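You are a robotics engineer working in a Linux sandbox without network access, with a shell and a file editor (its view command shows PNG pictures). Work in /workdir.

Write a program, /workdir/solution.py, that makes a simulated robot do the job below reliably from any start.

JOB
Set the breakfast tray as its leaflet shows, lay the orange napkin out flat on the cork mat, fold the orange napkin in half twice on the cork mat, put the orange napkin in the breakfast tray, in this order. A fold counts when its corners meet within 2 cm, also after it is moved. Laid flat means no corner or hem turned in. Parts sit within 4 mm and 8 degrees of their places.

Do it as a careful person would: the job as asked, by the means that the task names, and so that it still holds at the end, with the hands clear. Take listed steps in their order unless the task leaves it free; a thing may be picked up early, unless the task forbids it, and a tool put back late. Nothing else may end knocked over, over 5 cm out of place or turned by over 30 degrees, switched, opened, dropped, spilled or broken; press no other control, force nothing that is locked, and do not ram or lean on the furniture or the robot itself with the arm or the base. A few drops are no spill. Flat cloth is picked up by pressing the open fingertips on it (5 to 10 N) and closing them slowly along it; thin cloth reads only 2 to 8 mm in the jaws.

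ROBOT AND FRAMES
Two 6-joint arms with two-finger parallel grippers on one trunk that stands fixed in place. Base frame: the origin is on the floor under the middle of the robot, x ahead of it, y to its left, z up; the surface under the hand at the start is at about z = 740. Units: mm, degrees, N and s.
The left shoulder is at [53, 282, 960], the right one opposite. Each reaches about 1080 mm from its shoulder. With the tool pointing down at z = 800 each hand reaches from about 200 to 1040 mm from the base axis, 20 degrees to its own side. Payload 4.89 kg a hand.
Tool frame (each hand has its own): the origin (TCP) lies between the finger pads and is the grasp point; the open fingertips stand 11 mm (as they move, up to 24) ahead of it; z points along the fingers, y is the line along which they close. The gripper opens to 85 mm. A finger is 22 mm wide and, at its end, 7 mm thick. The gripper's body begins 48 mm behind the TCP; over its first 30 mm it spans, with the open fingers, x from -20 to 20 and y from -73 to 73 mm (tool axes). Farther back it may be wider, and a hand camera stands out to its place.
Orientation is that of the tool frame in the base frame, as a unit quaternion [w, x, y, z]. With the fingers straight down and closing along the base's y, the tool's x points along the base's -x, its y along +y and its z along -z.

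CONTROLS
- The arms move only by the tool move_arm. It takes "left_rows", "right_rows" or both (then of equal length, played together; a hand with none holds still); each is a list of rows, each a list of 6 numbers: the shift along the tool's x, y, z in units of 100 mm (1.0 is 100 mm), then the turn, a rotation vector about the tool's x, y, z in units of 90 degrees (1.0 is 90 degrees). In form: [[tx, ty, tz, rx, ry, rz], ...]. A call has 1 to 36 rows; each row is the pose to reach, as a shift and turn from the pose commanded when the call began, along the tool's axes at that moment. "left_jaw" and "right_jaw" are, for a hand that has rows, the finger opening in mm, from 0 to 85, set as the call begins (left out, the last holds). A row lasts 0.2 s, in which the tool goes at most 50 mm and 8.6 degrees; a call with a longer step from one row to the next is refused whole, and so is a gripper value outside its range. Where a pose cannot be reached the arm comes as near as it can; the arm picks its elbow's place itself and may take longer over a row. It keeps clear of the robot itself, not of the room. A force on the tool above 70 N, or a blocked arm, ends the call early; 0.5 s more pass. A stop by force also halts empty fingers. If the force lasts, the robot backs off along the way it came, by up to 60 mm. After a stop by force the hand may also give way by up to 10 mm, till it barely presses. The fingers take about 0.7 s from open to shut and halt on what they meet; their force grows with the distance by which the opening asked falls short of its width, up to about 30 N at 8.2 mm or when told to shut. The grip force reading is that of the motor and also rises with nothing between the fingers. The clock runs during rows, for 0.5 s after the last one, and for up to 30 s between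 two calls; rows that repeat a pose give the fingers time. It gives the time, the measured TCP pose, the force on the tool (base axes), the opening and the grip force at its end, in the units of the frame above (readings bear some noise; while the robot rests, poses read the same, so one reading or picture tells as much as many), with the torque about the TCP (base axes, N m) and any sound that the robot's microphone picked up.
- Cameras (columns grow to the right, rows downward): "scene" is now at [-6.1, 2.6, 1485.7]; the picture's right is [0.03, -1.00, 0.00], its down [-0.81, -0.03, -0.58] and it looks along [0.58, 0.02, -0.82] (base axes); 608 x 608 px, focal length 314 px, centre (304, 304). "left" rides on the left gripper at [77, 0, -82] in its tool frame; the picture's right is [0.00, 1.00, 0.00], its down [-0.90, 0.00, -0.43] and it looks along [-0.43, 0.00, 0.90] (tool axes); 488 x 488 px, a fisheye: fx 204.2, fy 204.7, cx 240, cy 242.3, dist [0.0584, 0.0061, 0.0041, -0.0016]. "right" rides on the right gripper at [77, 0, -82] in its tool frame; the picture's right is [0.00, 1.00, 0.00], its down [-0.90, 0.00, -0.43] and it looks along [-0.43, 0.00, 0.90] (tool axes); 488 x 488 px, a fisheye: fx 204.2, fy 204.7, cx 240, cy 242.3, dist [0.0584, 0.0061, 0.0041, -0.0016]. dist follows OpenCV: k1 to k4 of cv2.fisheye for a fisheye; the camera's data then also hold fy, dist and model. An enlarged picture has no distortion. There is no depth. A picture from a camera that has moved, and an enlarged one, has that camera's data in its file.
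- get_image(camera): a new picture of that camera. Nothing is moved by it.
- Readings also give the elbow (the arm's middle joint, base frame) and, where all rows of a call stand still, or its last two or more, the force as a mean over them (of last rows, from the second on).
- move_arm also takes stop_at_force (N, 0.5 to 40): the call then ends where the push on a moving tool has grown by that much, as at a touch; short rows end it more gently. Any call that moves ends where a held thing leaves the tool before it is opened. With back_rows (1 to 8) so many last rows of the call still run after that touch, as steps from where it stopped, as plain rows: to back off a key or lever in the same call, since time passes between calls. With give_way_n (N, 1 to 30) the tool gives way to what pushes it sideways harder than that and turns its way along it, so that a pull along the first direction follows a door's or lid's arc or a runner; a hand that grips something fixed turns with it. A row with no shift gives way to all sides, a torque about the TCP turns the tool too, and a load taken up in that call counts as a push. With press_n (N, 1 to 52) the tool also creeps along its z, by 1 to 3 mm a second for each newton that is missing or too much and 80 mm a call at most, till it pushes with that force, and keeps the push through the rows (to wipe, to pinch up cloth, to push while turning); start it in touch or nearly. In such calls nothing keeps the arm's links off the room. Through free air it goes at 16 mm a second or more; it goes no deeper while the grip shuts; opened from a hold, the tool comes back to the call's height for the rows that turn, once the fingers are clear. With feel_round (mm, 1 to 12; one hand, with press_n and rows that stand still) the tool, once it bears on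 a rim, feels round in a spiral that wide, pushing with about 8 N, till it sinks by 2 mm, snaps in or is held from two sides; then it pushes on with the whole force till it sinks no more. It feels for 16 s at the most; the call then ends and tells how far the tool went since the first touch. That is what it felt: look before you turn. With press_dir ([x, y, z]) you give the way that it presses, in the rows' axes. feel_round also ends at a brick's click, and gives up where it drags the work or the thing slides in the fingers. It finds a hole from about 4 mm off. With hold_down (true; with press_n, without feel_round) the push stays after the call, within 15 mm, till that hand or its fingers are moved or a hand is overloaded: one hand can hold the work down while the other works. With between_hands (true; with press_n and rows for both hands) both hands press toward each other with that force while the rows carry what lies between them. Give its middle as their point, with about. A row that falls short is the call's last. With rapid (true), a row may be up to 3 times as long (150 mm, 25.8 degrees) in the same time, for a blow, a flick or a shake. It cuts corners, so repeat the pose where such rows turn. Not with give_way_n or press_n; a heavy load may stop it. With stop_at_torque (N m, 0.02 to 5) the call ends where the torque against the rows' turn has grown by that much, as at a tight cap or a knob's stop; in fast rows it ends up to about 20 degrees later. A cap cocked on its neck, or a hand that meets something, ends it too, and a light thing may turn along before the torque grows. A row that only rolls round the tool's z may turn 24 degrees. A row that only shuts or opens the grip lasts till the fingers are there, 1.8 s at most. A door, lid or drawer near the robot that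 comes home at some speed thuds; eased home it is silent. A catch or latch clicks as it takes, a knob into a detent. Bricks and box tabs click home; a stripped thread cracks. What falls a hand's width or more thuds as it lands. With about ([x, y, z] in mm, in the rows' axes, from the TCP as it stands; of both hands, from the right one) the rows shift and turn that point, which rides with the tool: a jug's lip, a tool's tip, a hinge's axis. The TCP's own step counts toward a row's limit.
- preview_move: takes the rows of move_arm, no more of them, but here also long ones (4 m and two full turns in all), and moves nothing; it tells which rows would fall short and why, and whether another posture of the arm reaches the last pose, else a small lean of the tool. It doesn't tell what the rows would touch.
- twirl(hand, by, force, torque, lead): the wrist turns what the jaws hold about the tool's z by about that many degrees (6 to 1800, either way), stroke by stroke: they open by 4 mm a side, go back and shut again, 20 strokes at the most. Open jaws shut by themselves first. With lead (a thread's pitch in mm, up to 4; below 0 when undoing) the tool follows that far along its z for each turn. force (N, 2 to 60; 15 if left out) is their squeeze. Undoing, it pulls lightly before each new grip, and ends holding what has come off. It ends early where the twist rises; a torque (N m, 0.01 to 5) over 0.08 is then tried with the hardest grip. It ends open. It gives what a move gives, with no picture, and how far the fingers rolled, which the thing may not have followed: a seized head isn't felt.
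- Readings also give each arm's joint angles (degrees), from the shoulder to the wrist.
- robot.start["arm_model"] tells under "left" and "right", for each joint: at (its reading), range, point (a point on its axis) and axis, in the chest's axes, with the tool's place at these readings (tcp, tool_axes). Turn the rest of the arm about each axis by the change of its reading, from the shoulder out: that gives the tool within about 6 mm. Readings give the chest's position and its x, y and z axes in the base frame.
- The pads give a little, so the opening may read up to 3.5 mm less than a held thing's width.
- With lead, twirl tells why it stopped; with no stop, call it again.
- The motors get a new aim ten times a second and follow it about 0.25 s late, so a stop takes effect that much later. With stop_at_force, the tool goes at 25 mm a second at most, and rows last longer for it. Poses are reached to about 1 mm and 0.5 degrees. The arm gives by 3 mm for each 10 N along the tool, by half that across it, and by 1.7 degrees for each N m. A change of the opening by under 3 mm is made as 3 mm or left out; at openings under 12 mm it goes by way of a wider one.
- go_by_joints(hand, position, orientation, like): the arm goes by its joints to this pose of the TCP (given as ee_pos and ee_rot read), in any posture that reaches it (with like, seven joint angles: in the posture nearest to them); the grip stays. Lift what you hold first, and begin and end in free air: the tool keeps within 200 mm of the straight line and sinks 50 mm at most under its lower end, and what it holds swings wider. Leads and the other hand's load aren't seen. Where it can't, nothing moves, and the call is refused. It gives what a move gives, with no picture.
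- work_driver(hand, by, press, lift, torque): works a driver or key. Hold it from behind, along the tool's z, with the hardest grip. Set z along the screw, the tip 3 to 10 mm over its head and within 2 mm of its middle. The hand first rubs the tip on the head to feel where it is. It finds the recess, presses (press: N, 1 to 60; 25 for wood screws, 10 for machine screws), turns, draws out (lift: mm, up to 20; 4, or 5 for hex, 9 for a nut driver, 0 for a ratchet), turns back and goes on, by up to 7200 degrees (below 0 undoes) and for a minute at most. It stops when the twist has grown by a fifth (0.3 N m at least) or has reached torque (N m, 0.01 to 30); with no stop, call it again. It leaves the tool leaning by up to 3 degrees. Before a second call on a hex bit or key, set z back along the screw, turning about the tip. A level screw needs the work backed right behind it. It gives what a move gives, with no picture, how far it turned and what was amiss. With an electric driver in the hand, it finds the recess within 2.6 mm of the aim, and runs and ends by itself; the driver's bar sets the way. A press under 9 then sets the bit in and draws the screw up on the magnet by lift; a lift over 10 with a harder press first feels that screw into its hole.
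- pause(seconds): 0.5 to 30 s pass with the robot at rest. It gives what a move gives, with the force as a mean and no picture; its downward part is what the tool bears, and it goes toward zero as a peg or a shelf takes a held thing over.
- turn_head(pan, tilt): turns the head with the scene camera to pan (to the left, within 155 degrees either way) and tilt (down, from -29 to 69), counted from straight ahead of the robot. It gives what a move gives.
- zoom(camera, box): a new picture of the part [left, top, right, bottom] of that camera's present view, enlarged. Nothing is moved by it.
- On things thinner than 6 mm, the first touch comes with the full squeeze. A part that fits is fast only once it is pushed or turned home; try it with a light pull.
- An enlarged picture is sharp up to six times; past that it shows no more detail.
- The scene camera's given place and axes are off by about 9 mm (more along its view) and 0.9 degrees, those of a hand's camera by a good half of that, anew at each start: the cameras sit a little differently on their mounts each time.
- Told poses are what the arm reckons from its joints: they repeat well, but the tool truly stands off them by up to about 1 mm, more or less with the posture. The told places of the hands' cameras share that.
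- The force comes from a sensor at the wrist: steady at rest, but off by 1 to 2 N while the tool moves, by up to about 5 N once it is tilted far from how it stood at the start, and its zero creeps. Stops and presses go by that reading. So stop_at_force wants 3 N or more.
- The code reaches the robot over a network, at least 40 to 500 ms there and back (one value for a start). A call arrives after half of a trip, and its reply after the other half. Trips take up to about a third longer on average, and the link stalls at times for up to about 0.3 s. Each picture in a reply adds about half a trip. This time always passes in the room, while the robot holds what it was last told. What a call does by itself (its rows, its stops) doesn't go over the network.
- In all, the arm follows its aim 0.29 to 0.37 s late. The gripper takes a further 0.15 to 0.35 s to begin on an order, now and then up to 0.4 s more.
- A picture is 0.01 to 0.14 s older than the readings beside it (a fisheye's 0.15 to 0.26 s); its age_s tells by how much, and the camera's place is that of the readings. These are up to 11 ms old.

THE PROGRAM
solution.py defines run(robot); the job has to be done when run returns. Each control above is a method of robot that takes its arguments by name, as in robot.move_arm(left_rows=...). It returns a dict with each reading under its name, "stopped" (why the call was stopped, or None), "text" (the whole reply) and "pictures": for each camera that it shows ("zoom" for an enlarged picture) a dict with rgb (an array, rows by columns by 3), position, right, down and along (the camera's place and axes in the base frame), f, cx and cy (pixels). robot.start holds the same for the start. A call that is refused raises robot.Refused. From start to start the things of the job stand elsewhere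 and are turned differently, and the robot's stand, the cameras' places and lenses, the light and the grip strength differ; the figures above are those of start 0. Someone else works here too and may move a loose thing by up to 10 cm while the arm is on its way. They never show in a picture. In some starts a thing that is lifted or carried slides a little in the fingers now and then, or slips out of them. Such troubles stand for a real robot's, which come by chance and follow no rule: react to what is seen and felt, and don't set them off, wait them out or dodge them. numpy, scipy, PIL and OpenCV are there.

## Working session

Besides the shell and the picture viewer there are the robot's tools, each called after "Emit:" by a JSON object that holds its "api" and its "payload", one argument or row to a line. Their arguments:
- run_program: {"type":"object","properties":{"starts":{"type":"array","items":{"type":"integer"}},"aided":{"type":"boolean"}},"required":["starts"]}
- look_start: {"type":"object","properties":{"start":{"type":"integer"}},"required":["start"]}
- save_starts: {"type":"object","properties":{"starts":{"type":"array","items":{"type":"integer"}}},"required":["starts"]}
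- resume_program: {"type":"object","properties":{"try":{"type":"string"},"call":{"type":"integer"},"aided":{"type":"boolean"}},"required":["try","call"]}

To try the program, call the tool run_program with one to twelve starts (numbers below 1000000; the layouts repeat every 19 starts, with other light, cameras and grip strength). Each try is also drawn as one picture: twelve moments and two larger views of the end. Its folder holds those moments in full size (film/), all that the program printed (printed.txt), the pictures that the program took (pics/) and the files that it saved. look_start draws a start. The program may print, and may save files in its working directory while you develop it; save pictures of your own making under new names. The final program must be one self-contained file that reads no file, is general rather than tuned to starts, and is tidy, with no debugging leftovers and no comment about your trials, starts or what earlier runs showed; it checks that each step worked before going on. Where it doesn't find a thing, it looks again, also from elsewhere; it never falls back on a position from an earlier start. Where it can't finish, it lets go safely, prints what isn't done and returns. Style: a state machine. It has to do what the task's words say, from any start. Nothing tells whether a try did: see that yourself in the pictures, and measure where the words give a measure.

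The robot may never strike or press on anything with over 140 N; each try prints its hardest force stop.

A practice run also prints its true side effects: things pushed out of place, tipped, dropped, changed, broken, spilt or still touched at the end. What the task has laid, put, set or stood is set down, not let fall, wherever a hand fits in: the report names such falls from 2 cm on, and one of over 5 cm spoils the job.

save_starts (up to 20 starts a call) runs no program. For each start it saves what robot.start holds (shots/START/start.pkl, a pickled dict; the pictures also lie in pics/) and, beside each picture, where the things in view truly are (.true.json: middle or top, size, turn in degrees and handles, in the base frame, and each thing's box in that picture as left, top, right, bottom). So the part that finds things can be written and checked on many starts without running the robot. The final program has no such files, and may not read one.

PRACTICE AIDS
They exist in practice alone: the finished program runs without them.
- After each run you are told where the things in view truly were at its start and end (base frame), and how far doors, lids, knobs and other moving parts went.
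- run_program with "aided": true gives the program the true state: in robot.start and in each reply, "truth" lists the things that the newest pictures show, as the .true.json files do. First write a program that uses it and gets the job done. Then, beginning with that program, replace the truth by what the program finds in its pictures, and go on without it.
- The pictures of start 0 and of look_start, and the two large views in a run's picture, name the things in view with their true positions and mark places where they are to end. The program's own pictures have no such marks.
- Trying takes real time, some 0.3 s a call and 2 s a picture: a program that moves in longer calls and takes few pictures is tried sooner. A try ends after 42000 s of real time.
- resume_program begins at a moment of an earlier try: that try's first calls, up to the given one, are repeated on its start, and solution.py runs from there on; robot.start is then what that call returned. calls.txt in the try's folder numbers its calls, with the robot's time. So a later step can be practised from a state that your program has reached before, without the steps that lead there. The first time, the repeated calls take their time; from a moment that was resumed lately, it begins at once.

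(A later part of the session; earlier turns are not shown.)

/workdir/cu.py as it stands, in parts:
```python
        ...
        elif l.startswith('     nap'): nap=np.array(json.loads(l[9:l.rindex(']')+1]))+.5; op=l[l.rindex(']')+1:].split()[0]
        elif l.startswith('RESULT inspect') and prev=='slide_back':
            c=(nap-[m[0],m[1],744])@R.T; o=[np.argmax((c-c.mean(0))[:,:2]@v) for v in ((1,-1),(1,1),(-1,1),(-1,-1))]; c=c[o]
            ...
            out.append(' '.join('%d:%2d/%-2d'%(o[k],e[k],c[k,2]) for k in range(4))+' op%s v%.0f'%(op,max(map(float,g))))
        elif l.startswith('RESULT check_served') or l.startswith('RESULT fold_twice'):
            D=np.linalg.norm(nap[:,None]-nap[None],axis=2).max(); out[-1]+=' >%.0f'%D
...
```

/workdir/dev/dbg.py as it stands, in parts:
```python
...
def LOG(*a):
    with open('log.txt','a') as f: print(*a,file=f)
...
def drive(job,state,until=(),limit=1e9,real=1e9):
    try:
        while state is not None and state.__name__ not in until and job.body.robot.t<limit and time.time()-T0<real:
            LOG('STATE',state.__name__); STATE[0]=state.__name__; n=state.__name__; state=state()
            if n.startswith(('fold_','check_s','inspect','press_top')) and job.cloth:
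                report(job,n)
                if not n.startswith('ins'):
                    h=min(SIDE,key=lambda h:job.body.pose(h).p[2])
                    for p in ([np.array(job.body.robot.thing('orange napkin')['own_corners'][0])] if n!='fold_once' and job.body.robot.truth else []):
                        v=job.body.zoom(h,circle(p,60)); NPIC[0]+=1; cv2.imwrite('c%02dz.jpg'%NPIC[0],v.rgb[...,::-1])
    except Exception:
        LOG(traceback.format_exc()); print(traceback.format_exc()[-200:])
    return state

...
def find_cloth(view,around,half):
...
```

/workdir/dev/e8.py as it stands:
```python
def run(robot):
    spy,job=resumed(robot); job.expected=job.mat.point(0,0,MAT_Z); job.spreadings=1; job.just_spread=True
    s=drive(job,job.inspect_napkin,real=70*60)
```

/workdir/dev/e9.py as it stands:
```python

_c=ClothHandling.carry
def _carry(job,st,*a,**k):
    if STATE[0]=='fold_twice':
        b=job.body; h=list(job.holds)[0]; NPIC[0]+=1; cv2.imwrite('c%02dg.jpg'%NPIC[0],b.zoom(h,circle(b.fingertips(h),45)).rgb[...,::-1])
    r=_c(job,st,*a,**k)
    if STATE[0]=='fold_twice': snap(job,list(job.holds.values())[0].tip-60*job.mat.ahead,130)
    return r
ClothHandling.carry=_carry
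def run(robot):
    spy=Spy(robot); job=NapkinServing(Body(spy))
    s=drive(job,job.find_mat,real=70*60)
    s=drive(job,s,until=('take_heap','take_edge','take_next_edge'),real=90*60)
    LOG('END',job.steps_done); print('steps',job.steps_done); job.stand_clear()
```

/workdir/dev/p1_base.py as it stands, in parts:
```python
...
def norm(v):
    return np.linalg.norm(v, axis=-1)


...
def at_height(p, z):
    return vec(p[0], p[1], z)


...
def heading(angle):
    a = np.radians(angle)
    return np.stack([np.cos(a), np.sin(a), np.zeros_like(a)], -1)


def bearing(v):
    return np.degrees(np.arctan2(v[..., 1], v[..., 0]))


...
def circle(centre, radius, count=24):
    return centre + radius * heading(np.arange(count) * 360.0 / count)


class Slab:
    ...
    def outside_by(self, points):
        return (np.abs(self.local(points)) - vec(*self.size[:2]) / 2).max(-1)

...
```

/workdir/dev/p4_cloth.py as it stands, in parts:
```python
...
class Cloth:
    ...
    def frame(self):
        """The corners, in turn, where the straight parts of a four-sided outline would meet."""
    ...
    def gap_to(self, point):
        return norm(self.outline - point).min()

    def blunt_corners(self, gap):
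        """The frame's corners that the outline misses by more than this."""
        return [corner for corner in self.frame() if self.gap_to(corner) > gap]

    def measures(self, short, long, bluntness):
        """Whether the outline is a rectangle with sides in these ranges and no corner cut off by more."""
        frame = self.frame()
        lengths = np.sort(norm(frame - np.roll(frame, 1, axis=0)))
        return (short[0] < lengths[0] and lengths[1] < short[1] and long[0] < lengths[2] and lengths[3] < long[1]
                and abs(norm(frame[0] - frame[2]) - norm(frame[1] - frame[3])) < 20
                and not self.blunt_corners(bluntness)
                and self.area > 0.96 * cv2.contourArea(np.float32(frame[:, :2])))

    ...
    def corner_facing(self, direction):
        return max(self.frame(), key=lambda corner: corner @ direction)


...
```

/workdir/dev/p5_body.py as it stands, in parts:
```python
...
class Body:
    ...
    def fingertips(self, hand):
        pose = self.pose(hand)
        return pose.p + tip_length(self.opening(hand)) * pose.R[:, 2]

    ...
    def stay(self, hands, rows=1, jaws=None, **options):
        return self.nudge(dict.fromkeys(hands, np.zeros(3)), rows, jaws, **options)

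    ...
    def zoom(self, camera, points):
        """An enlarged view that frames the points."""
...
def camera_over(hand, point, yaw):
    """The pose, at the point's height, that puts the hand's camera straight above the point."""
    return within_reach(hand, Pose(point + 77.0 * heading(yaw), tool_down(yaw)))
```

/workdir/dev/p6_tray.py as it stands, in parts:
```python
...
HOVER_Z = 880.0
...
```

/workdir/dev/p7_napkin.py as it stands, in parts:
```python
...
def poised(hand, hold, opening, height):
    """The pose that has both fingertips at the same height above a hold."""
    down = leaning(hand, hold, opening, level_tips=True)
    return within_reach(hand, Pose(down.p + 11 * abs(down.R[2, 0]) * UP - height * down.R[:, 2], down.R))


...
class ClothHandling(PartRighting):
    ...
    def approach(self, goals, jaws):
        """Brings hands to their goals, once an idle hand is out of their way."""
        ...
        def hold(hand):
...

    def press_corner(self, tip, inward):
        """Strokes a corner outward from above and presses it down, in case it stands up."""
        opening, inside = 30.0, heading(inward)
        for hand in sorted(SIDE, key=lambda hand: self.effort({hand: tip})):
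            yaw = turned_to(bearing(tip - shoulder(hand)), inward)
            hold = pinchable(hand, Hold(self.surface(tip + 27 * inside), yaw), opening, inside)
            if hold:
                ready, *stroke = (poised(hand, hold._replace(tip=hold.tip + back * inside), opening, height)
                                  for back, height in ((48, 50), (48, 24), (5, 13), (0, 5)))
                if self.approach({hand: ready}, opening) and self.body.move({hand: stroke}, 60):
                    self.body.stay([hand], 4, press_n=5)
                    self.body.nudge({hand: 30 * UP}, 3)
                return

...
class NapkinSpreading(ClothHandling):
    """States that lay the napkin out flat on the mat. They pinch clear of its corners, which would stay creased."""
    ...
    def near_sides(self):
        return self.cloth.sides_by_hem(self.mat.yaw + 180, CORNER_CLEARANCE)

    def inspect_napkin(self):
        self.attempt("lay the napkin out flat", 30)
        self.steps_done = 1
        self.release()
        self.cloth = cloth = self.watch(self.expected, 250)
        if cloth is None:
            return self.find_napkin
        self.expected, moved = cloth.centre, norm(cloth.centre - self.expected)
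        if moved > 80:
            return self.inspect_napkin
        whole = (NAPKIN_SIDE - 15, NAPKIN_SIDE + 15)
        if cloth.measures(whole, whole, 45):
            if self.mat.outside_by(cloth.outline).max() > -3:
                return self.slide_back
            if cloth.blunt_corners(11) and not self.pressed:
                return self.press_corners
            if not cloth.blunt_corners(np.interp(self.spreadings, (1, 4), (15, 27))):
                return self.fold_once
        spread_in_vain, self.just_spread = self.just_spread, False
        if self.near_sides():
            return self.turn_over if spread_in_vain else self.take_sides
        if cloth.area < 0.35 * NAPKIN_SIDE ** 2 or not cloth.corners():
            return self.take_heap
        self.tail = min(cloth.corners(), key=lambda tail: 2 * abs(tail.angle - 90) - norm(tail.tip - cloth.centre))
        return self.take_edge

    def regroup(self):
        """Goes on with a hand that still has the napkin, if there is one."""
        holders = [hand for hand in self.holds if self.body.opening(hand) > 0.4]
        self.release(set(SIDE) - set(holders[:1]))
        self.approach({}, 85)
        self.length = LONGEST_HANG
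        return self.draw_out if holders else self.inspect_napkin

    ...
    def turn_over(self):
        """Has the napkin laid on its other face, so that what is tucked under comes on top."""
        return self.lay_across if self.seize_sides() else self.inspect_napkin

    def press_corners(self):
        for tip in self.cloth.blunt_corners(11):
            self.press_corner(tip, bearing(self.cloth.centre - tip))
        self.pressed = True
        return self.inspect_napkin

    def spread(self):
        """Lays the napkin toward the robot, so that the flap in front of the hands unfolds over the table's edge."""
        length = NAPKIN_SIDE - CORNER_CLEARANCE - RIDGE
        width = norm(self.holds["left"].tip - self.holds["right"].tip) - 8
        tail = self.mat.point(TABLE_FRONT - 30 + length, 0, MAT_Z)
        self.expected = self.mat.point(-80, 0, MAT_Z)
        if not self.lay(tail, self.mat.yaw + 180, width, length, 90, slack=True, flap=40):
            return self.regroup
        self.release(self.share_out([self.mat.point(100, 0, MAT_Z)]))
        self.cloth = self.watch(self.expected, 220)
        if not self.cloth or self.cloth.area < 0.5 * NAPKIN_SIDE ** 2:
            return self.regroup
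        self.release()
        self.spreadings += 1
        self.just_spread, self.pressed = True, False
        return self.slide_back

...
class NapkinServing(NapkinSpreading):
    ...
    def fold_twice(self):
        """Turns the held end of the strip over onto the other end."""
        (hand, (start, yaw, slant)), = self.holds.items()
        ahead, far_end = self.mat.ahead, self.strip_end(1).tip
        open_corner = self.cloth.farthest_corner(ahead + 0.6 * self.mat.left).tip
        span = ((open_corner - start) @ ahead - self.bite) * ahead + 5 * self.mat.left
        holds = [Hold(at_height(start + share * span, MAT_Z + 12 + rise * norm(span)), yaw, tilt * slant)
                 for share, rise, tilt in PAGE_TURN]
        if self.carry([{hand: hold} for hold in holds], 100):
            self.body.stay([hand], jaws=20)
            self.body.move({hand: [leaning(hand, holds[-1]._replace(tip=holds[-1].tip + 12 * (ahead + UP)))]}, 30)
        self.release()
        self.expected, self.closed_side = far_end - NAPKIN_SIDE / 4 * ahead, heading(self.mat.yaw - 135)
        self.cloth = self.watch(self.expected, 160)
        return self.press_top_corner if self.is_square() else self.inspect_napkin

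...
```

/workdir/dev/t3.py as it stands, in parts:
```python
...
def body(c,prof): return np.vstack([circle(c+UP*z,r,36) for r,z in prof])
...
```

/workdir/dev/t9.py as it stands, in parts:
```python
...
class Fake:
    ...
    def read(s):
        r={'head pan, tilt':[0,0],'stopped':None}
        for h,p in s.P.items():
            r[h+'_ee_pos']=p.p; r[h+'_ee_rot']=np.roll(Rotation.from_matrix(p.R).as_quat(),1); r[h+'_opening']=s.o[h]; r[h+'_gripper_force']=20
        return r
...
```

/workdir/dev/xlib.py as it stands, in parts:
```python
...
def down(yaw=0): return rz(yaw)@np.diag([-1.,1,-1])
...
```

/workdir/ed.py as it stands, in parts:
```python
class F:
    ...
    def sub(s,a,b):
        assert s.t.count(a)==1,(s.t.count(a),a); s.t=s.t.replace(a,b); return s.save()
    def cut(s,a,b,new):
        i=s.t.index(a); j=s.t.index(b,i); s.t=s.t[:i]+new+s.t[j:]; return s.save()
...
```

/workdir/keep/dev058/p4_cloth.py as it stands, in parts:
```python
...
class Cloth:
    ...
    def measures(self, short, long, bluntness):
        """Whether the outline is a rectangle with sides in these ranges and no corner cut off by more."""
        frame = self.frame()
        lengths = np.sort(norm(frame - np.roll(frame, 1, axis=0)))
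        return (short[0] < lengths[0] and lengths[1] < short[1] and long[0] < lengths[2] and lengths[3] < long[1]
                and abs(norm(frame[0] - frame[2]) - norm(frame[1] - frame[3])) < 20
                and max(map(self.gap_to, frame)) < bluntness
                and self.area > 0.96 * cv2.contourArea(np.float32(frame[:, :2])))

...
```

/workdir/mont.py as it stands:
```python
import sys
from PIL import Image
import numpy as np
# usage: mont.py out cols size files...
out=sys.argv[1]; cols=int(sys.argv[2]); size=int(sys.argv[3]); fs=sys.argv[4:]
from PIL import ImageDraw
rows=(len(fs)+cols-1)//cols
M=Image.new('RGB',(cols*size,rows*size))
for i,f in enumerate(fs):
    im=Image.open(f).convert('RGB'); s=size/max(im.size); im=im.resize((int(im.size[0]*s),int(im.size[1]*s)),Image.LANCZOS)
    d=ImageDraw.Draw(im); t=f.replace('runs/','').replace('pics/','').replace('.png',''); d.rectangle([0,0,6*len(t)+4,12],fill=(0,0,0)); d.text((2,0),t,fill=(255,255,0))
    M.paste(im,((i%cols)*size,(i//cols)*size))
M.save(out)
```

```bash
cd /workdir && python3 - <<'E'
from ed import F
F('p7_napkin.py').sub('''    def press_corner(self, tip, inward):
        """Strokes a corner outward from above and presses it down, in case it stands up."""''','''    def press_corner(self, tip, inward, clearance):
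        """Strokes outward over a corner, at a clearance from the mat, and presses it down."""''').sub('''(poised(hand, hold._replace(tip=hold.tip + back * inside), opening, height)
                                  for back, height in ((48, 50), (48, 24), (5, 13), (0, 5)))''','''(poised(hand, hold._replace(tip=hold.tip + back * inside), opening, clearance + up)
                                  for back, up in ((48, 45), (42, 12), (22, 2), (0, 0)))''').sub("self.body.stay([hand], 4, press_n=5)","self.body.stay([hand], 6, press_n=5)").cut('''        if cloth.measures(whole, whole, 45):''','''        spread_in_vain,''','''        if cloth.measures(whole, whole, 45):
            return self.inspect_corners if self.mat.outside_by(cloth.outline).max() < -3 else self.slide_back
''').sub('''    def regroup(self):''','''    def corner_gaps(self):
        """[(corner, how far the cloth falls short of it)]. The one that will end on top is seen from the side."""
        top = self.cloth.corner_facing(heading(self.mat.yaw - 135))
        eye = at_height(top - 200 * self.mat.left, HOVER_Z - 20)
        self.approach({"right": camera_over("right", eye, self.mat.yaw + 60)}, 85)
        side_view = find_cloth(self.body.zoom("right", circle(top, 85)), top, 55) or self.cloth
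        return [(tip, (side_view if norm(tip - top) < 1 else self.cloth).gap_to(tip)) for tip in self.cloth.frame()]

    def inspect_corners(self):
        """Presses curled corners down; if that doesn't help, has the napkin turned onto its other face."""
        gaps = self.corner_gaps()
        curled = [tip for tip, gap in gaps if gap > 11 and not self.pressed]
        for tip in curled:
            self.press_corner(tip, bearing(self.cloth.centre - tip), 3)
        self.pressed = True
        if curled:
            return self.inspect_napkin
        if max(gap for _, gap in gaps) < np.interp(self.spreadings, (2, 5), (15, 27)):
            return self.fold_once
        return self.turn_over if self.near_sides() else self.take_heap

    def regroup(self):''').cut('''    def press_corners(self):''','    def spread(self):','').sub('''so that what is tucked under comes on top."""
''','''so that what is tucked under comes on top."""
        self.just_spread = False
''').sub("self.press_corner(tip, bearing(self.cloth.centre - tip))\n        self.cloth","self.press_corner(tip, bearing(self.cloth.centre - tip), 11)\n        self.cloth").sub("@ ahead - self.bite) * ahead + 5 * self.mat.left","@ ahead - self.bite + 4) * ahead + 5 * self.mat.left")
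F('p4_cloth.py').cut('    def blunt_corners','    def measures(','').sub("and not self.blunt_corners(bluntness)","and max(map(self.gap_to, frame)) < bluntness")
open('dev/dbg.py','a').write('''_cg=NapkinSpreading.corner_gaps
def _gaps(job):
    r=_cg(job); LOG('GAPS FR FL NL NR',[round(max(r,key=lambda c:c[0]@heading(job.mat.yaw+a))[1]) for a in (-45,45,135,-135)]); return r
NapkinSpreading.corner_gaps=_gaps
''')
s=open('dev/dbg.py').read().replace("'fold_','check_s','inspect','press_top'","'fold_','check_s','inspect_n','press_top'").replace("v.rgb[...,::-1]","np.uint8(np.clip(v.rgb[...,::-1],0,255))"); open('dev/dbg.py','w').write(s)
s=open('dev/e9.py').read().replace("b.zoom(h,circle(b.fingertips(h),45)).rgb[...,::-1]","np.uint8(np.clip(b.zoom(h,circle(b.fingertips(h),45)).rgb[...,::-1],0,255))"); open('dev/e9.py','w').write(s)
s=open('cu.py').read().replace("and prev=='slide_back'","and prev in('slide_back','inspect_corners')").replace("        elif l.startswith('RESULT check_served')","        elif l.startswith('GAPS') and out: out[-1]+=' '+l[16:].strip()\n        elif l.startswith('RESULT press_top') or l.startswith('RESULT check_served')"); open('cu.py','w').write(s)
E
./rs 058_start132 e8.py
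```

```text
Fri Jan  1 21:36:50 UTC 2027
```

Emit:
{"api": "resume_program", "payload": {
  "try": "058_start132",
  "call": 267,
  "aided": true
}}

```text
start 132: the program ran to its end; ended at 909 s after 172 calls; force stops 0; side effects: none; picture: runs/071_start132/film.png
truly, at the start (base frame, mm): egg cup middle [574.0, -320.0, 763.0], turned -86.0 degrees; boiled egg middle [617.0, -505.0, 767.0], turned 174.0 degrees; salt pot middle [559.0, -115.0, 768.0], turned 152.0 degrees; pepper pot middle [561.0, -185.0, 768.0], turned 82.0 degrees; little jam jar middle [575.0, -249.0, 762.0], turned -103.0 degrees; orange napkin middle [700.0, 451.0, 761.0], its own corners [[663.0, 457.0, 741.0], [720.0, 365.0, 741.0], [637.0, 474.0, 747.0], [657.0, 535.0, 741.0]], 20% lying open; cork mat top [713.0, 125.0, 743.0], turned -90.0 degrees; breakfast tray top [738.0, -220.0, 746.0], turned -90.0 degrees; egg ring middle [556.0, -402.0, 746.0], turned -90.0 degrees; breakfast tray middle [738.0, -260.0, 752.0], turned -90.0 degrees
truly, at the end (base frame, mm): egg cup middle [817.0, -379.0, 769.0], turned -45.0 degrees; boiled egg middle [817.0, -379.0, 797.0], turned 173.0 degrees; salt pot middle [707.0, -379.0, 774.0], turned 152.0 degrees; pepper pot middle [653.0, -378.0, 774.0], turned 81.0 degrees; little jam jar middle [760.0, -379.0, 768.0], turned -83.0 degrees; orange napkin middle [716.0, -236.0, 749.0], its own corners [[646.0, -171.0, 747.0], [660.0, -183.0, 749.0], [639.0, -172.0, 753.0], [640.0, -170.0, 747.0]], 27% lying open; cork mat top [713.0, 125.0, 743.0], turned -90.0 degrees; breakfast tray top [737.0, -220.0, 746.0], turned -90.0 degrees; breakfast tray middle [737.0, -260.0, 752.0], turned -90.0 degrees;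 breakfast tray leaflet middle [989.0, -336.0, 873.0], turned -92.0 degrees; egg ring middle [556.0, -402.0, 746.0], turned -90.0 degrees; rack post middle [593.0, 870.0, 872.0], turned -90.0 degrees; rack post middle [663.0, 870.0, 872.0], turned -90.0 degrees
```

```bash
cd /workdir && d=$(ls -d runs/0*_start132 | tail -1); r=${d:5:3}; ./story $r; python3 cu.py $r; python3 lagt.py $r | head -1; python3 mont.py pics/m.png 7 200 $d/c*[wh].jpg
```

```text
071_start132   [172 908.3s r725  INS(.97) inspect_corners(.99) INS inspect_corners turn_over(.9) X(.74) INS(.75) sides(.67) spread!S(.67) slide_back(.97) INS inspect_corners(.97) INS inspect_corners turn_over(.9) X(.78) INS(.79) sides(.7) spread!S(.67) slide_back(.98) INS inspect_corners(.99) INS inspect_corners fold_once{18,23}(.49) check_strip{294}(.5) scoop_end(.49) fold_twice{26}(.27) press_top_corner{28}(.27) check_tray serve(.27) check_served{24}
071 132 1:16/0  0: 2/0  3: 8/14 2: 1/0  op0.99 v18 [18, 6, 5, 3]
        2: 0/0  3: 1/0  0: 5/12 1:28/10 op0.97 v12 [6, 8, 1, 23]
        2: 0/0  3: 1/0  0: 5/12 1:19/15 op0.97 v8 [6, 8, 1, 21]
        1:25/0  0: 1/0  3: 8/11 2: 0/0  op0.98 v20 [20, 9, 2, 2]
        1:18/0  0: 0/0  3: 8/11 2: 0/0  op0.99 v16 [16, 8, 2, 4] >26 >28 >24
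071 132 [14. 16. -1. 16. 22. -2. 19. 20.  3.] [13. 13. -2. 15. 19. -2. 13. 20.  4.] [-2. -3.]
```

View /workdir/pics/m.png

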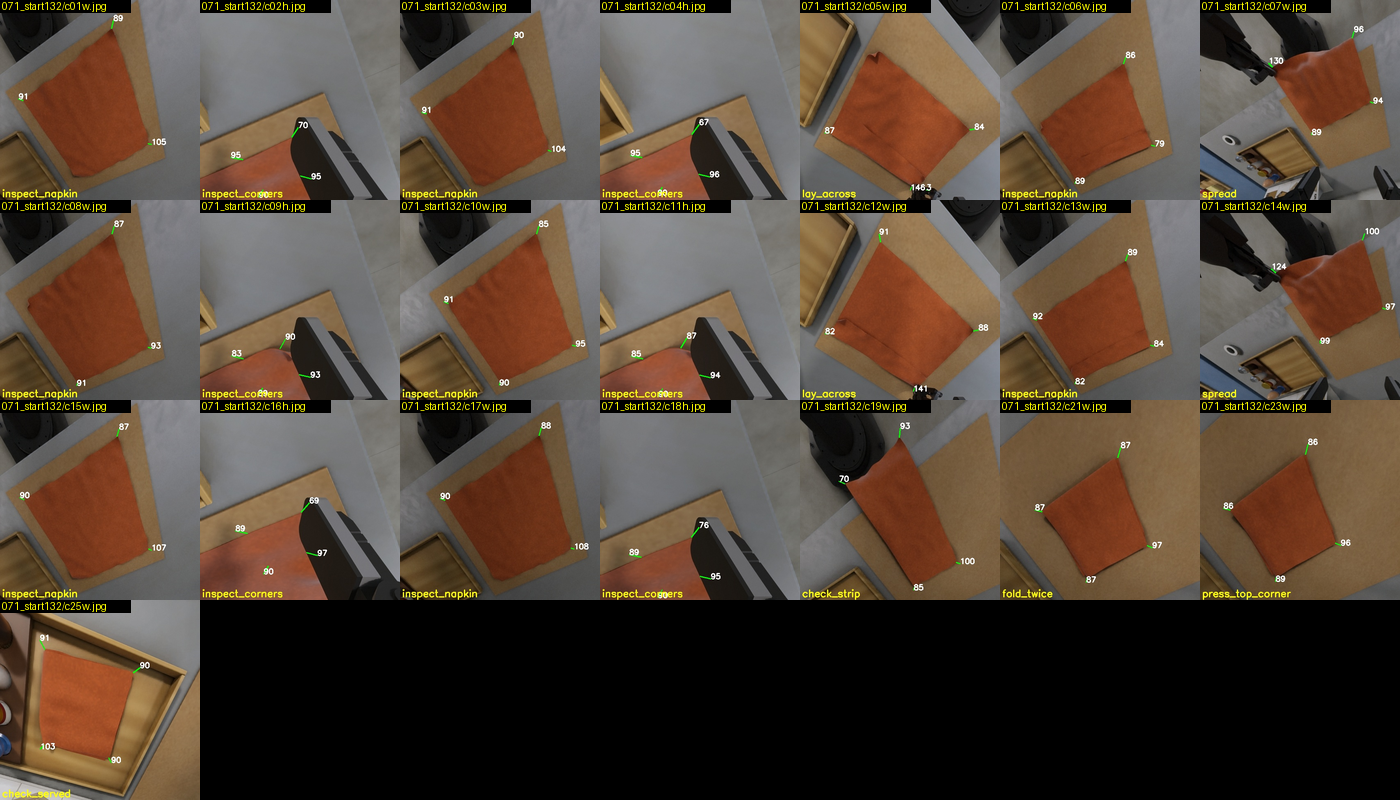

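```bash
cd /workdir && wc -l dev/p*.py && cat mf mk mx rs 2>/dev/null
```

```text
  181 dev/p1_base.py
  141 dev/p2_see.py
  229 dev/p3_parts.py
  121 dev/p4_cloth.py
  214 dev/p5_body.py
  417 dev/p6_tray.py
  599 dev/p7_napkin.py
   11 dev/p9_main.py
 1913 total
#!/bin/bash
# full job with logging
cd /workdir; ./mk p1_base.py p2_see.py p3_parts.py p4_cloth.py p5_body.py p6_tray.py p7_napkin.py dbg.py e9.py
#!/bin/bash
cd /workdir/dev; cat "$@" > ../solution.py; python3 -m py_compile ../solution.py; date
#!/bin/bash
cd /workdir; ./mk p1_base.py p2_see.py p3_parts.py p4_cloth.py p5_body.py p6_tray.py p7_napkin.py dbg.py $1
#!/bin/bash
# ./rs TRYDIR driver.py : builds solution.py for resume_program with that try's calibration
cd /workdir
python3 - "$1" <<'P'
import pickle,sys
e,m,t=pickle.load(open('runs/%s/cal.pkl'%sys.argv[1],'rb'))
open('dev/res.py','w').write(f'''
def resumed(robot,cls=None):
    spy=Spy(robot); job=(cls or NapkinServing)(Body(spy)); job.waiting=[]
    e={{k:np.array(v) for k,v in {({k:v.tolist() for k,v in e.items()})}.items()}}
    job.body.errors.update(e); job.mat=Slab(MAT_SIZE,*{m.tolist()}); job.tray=Slab(TRAY_SIZE,*{t.tolist()}); job.facing=bearing(job.mat.point(0,-150))
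    pickle.dump((e,job.mat.place,job.tray.place),open('cal.pkl','wb'))
    for h in SIDE:
        if 0.4<job.body.opening(h)<12:
            p=job.body.pose(h); job.holds[h]=Hold(p.p+24*p.R[:,2],wrap(yaw_of(p)))
    job.cloth=Cloth(circle(job.mat.point(0,0,MAT_Z),100)); job.napkin=job.cloth.centre
    return spy,job
''')
P
./mk p1_base.py p2_see.py p3_parts.py p4_cloth.py p5_body.py p6_tray.py p7_napkin.py dbg.py res.py $2
```

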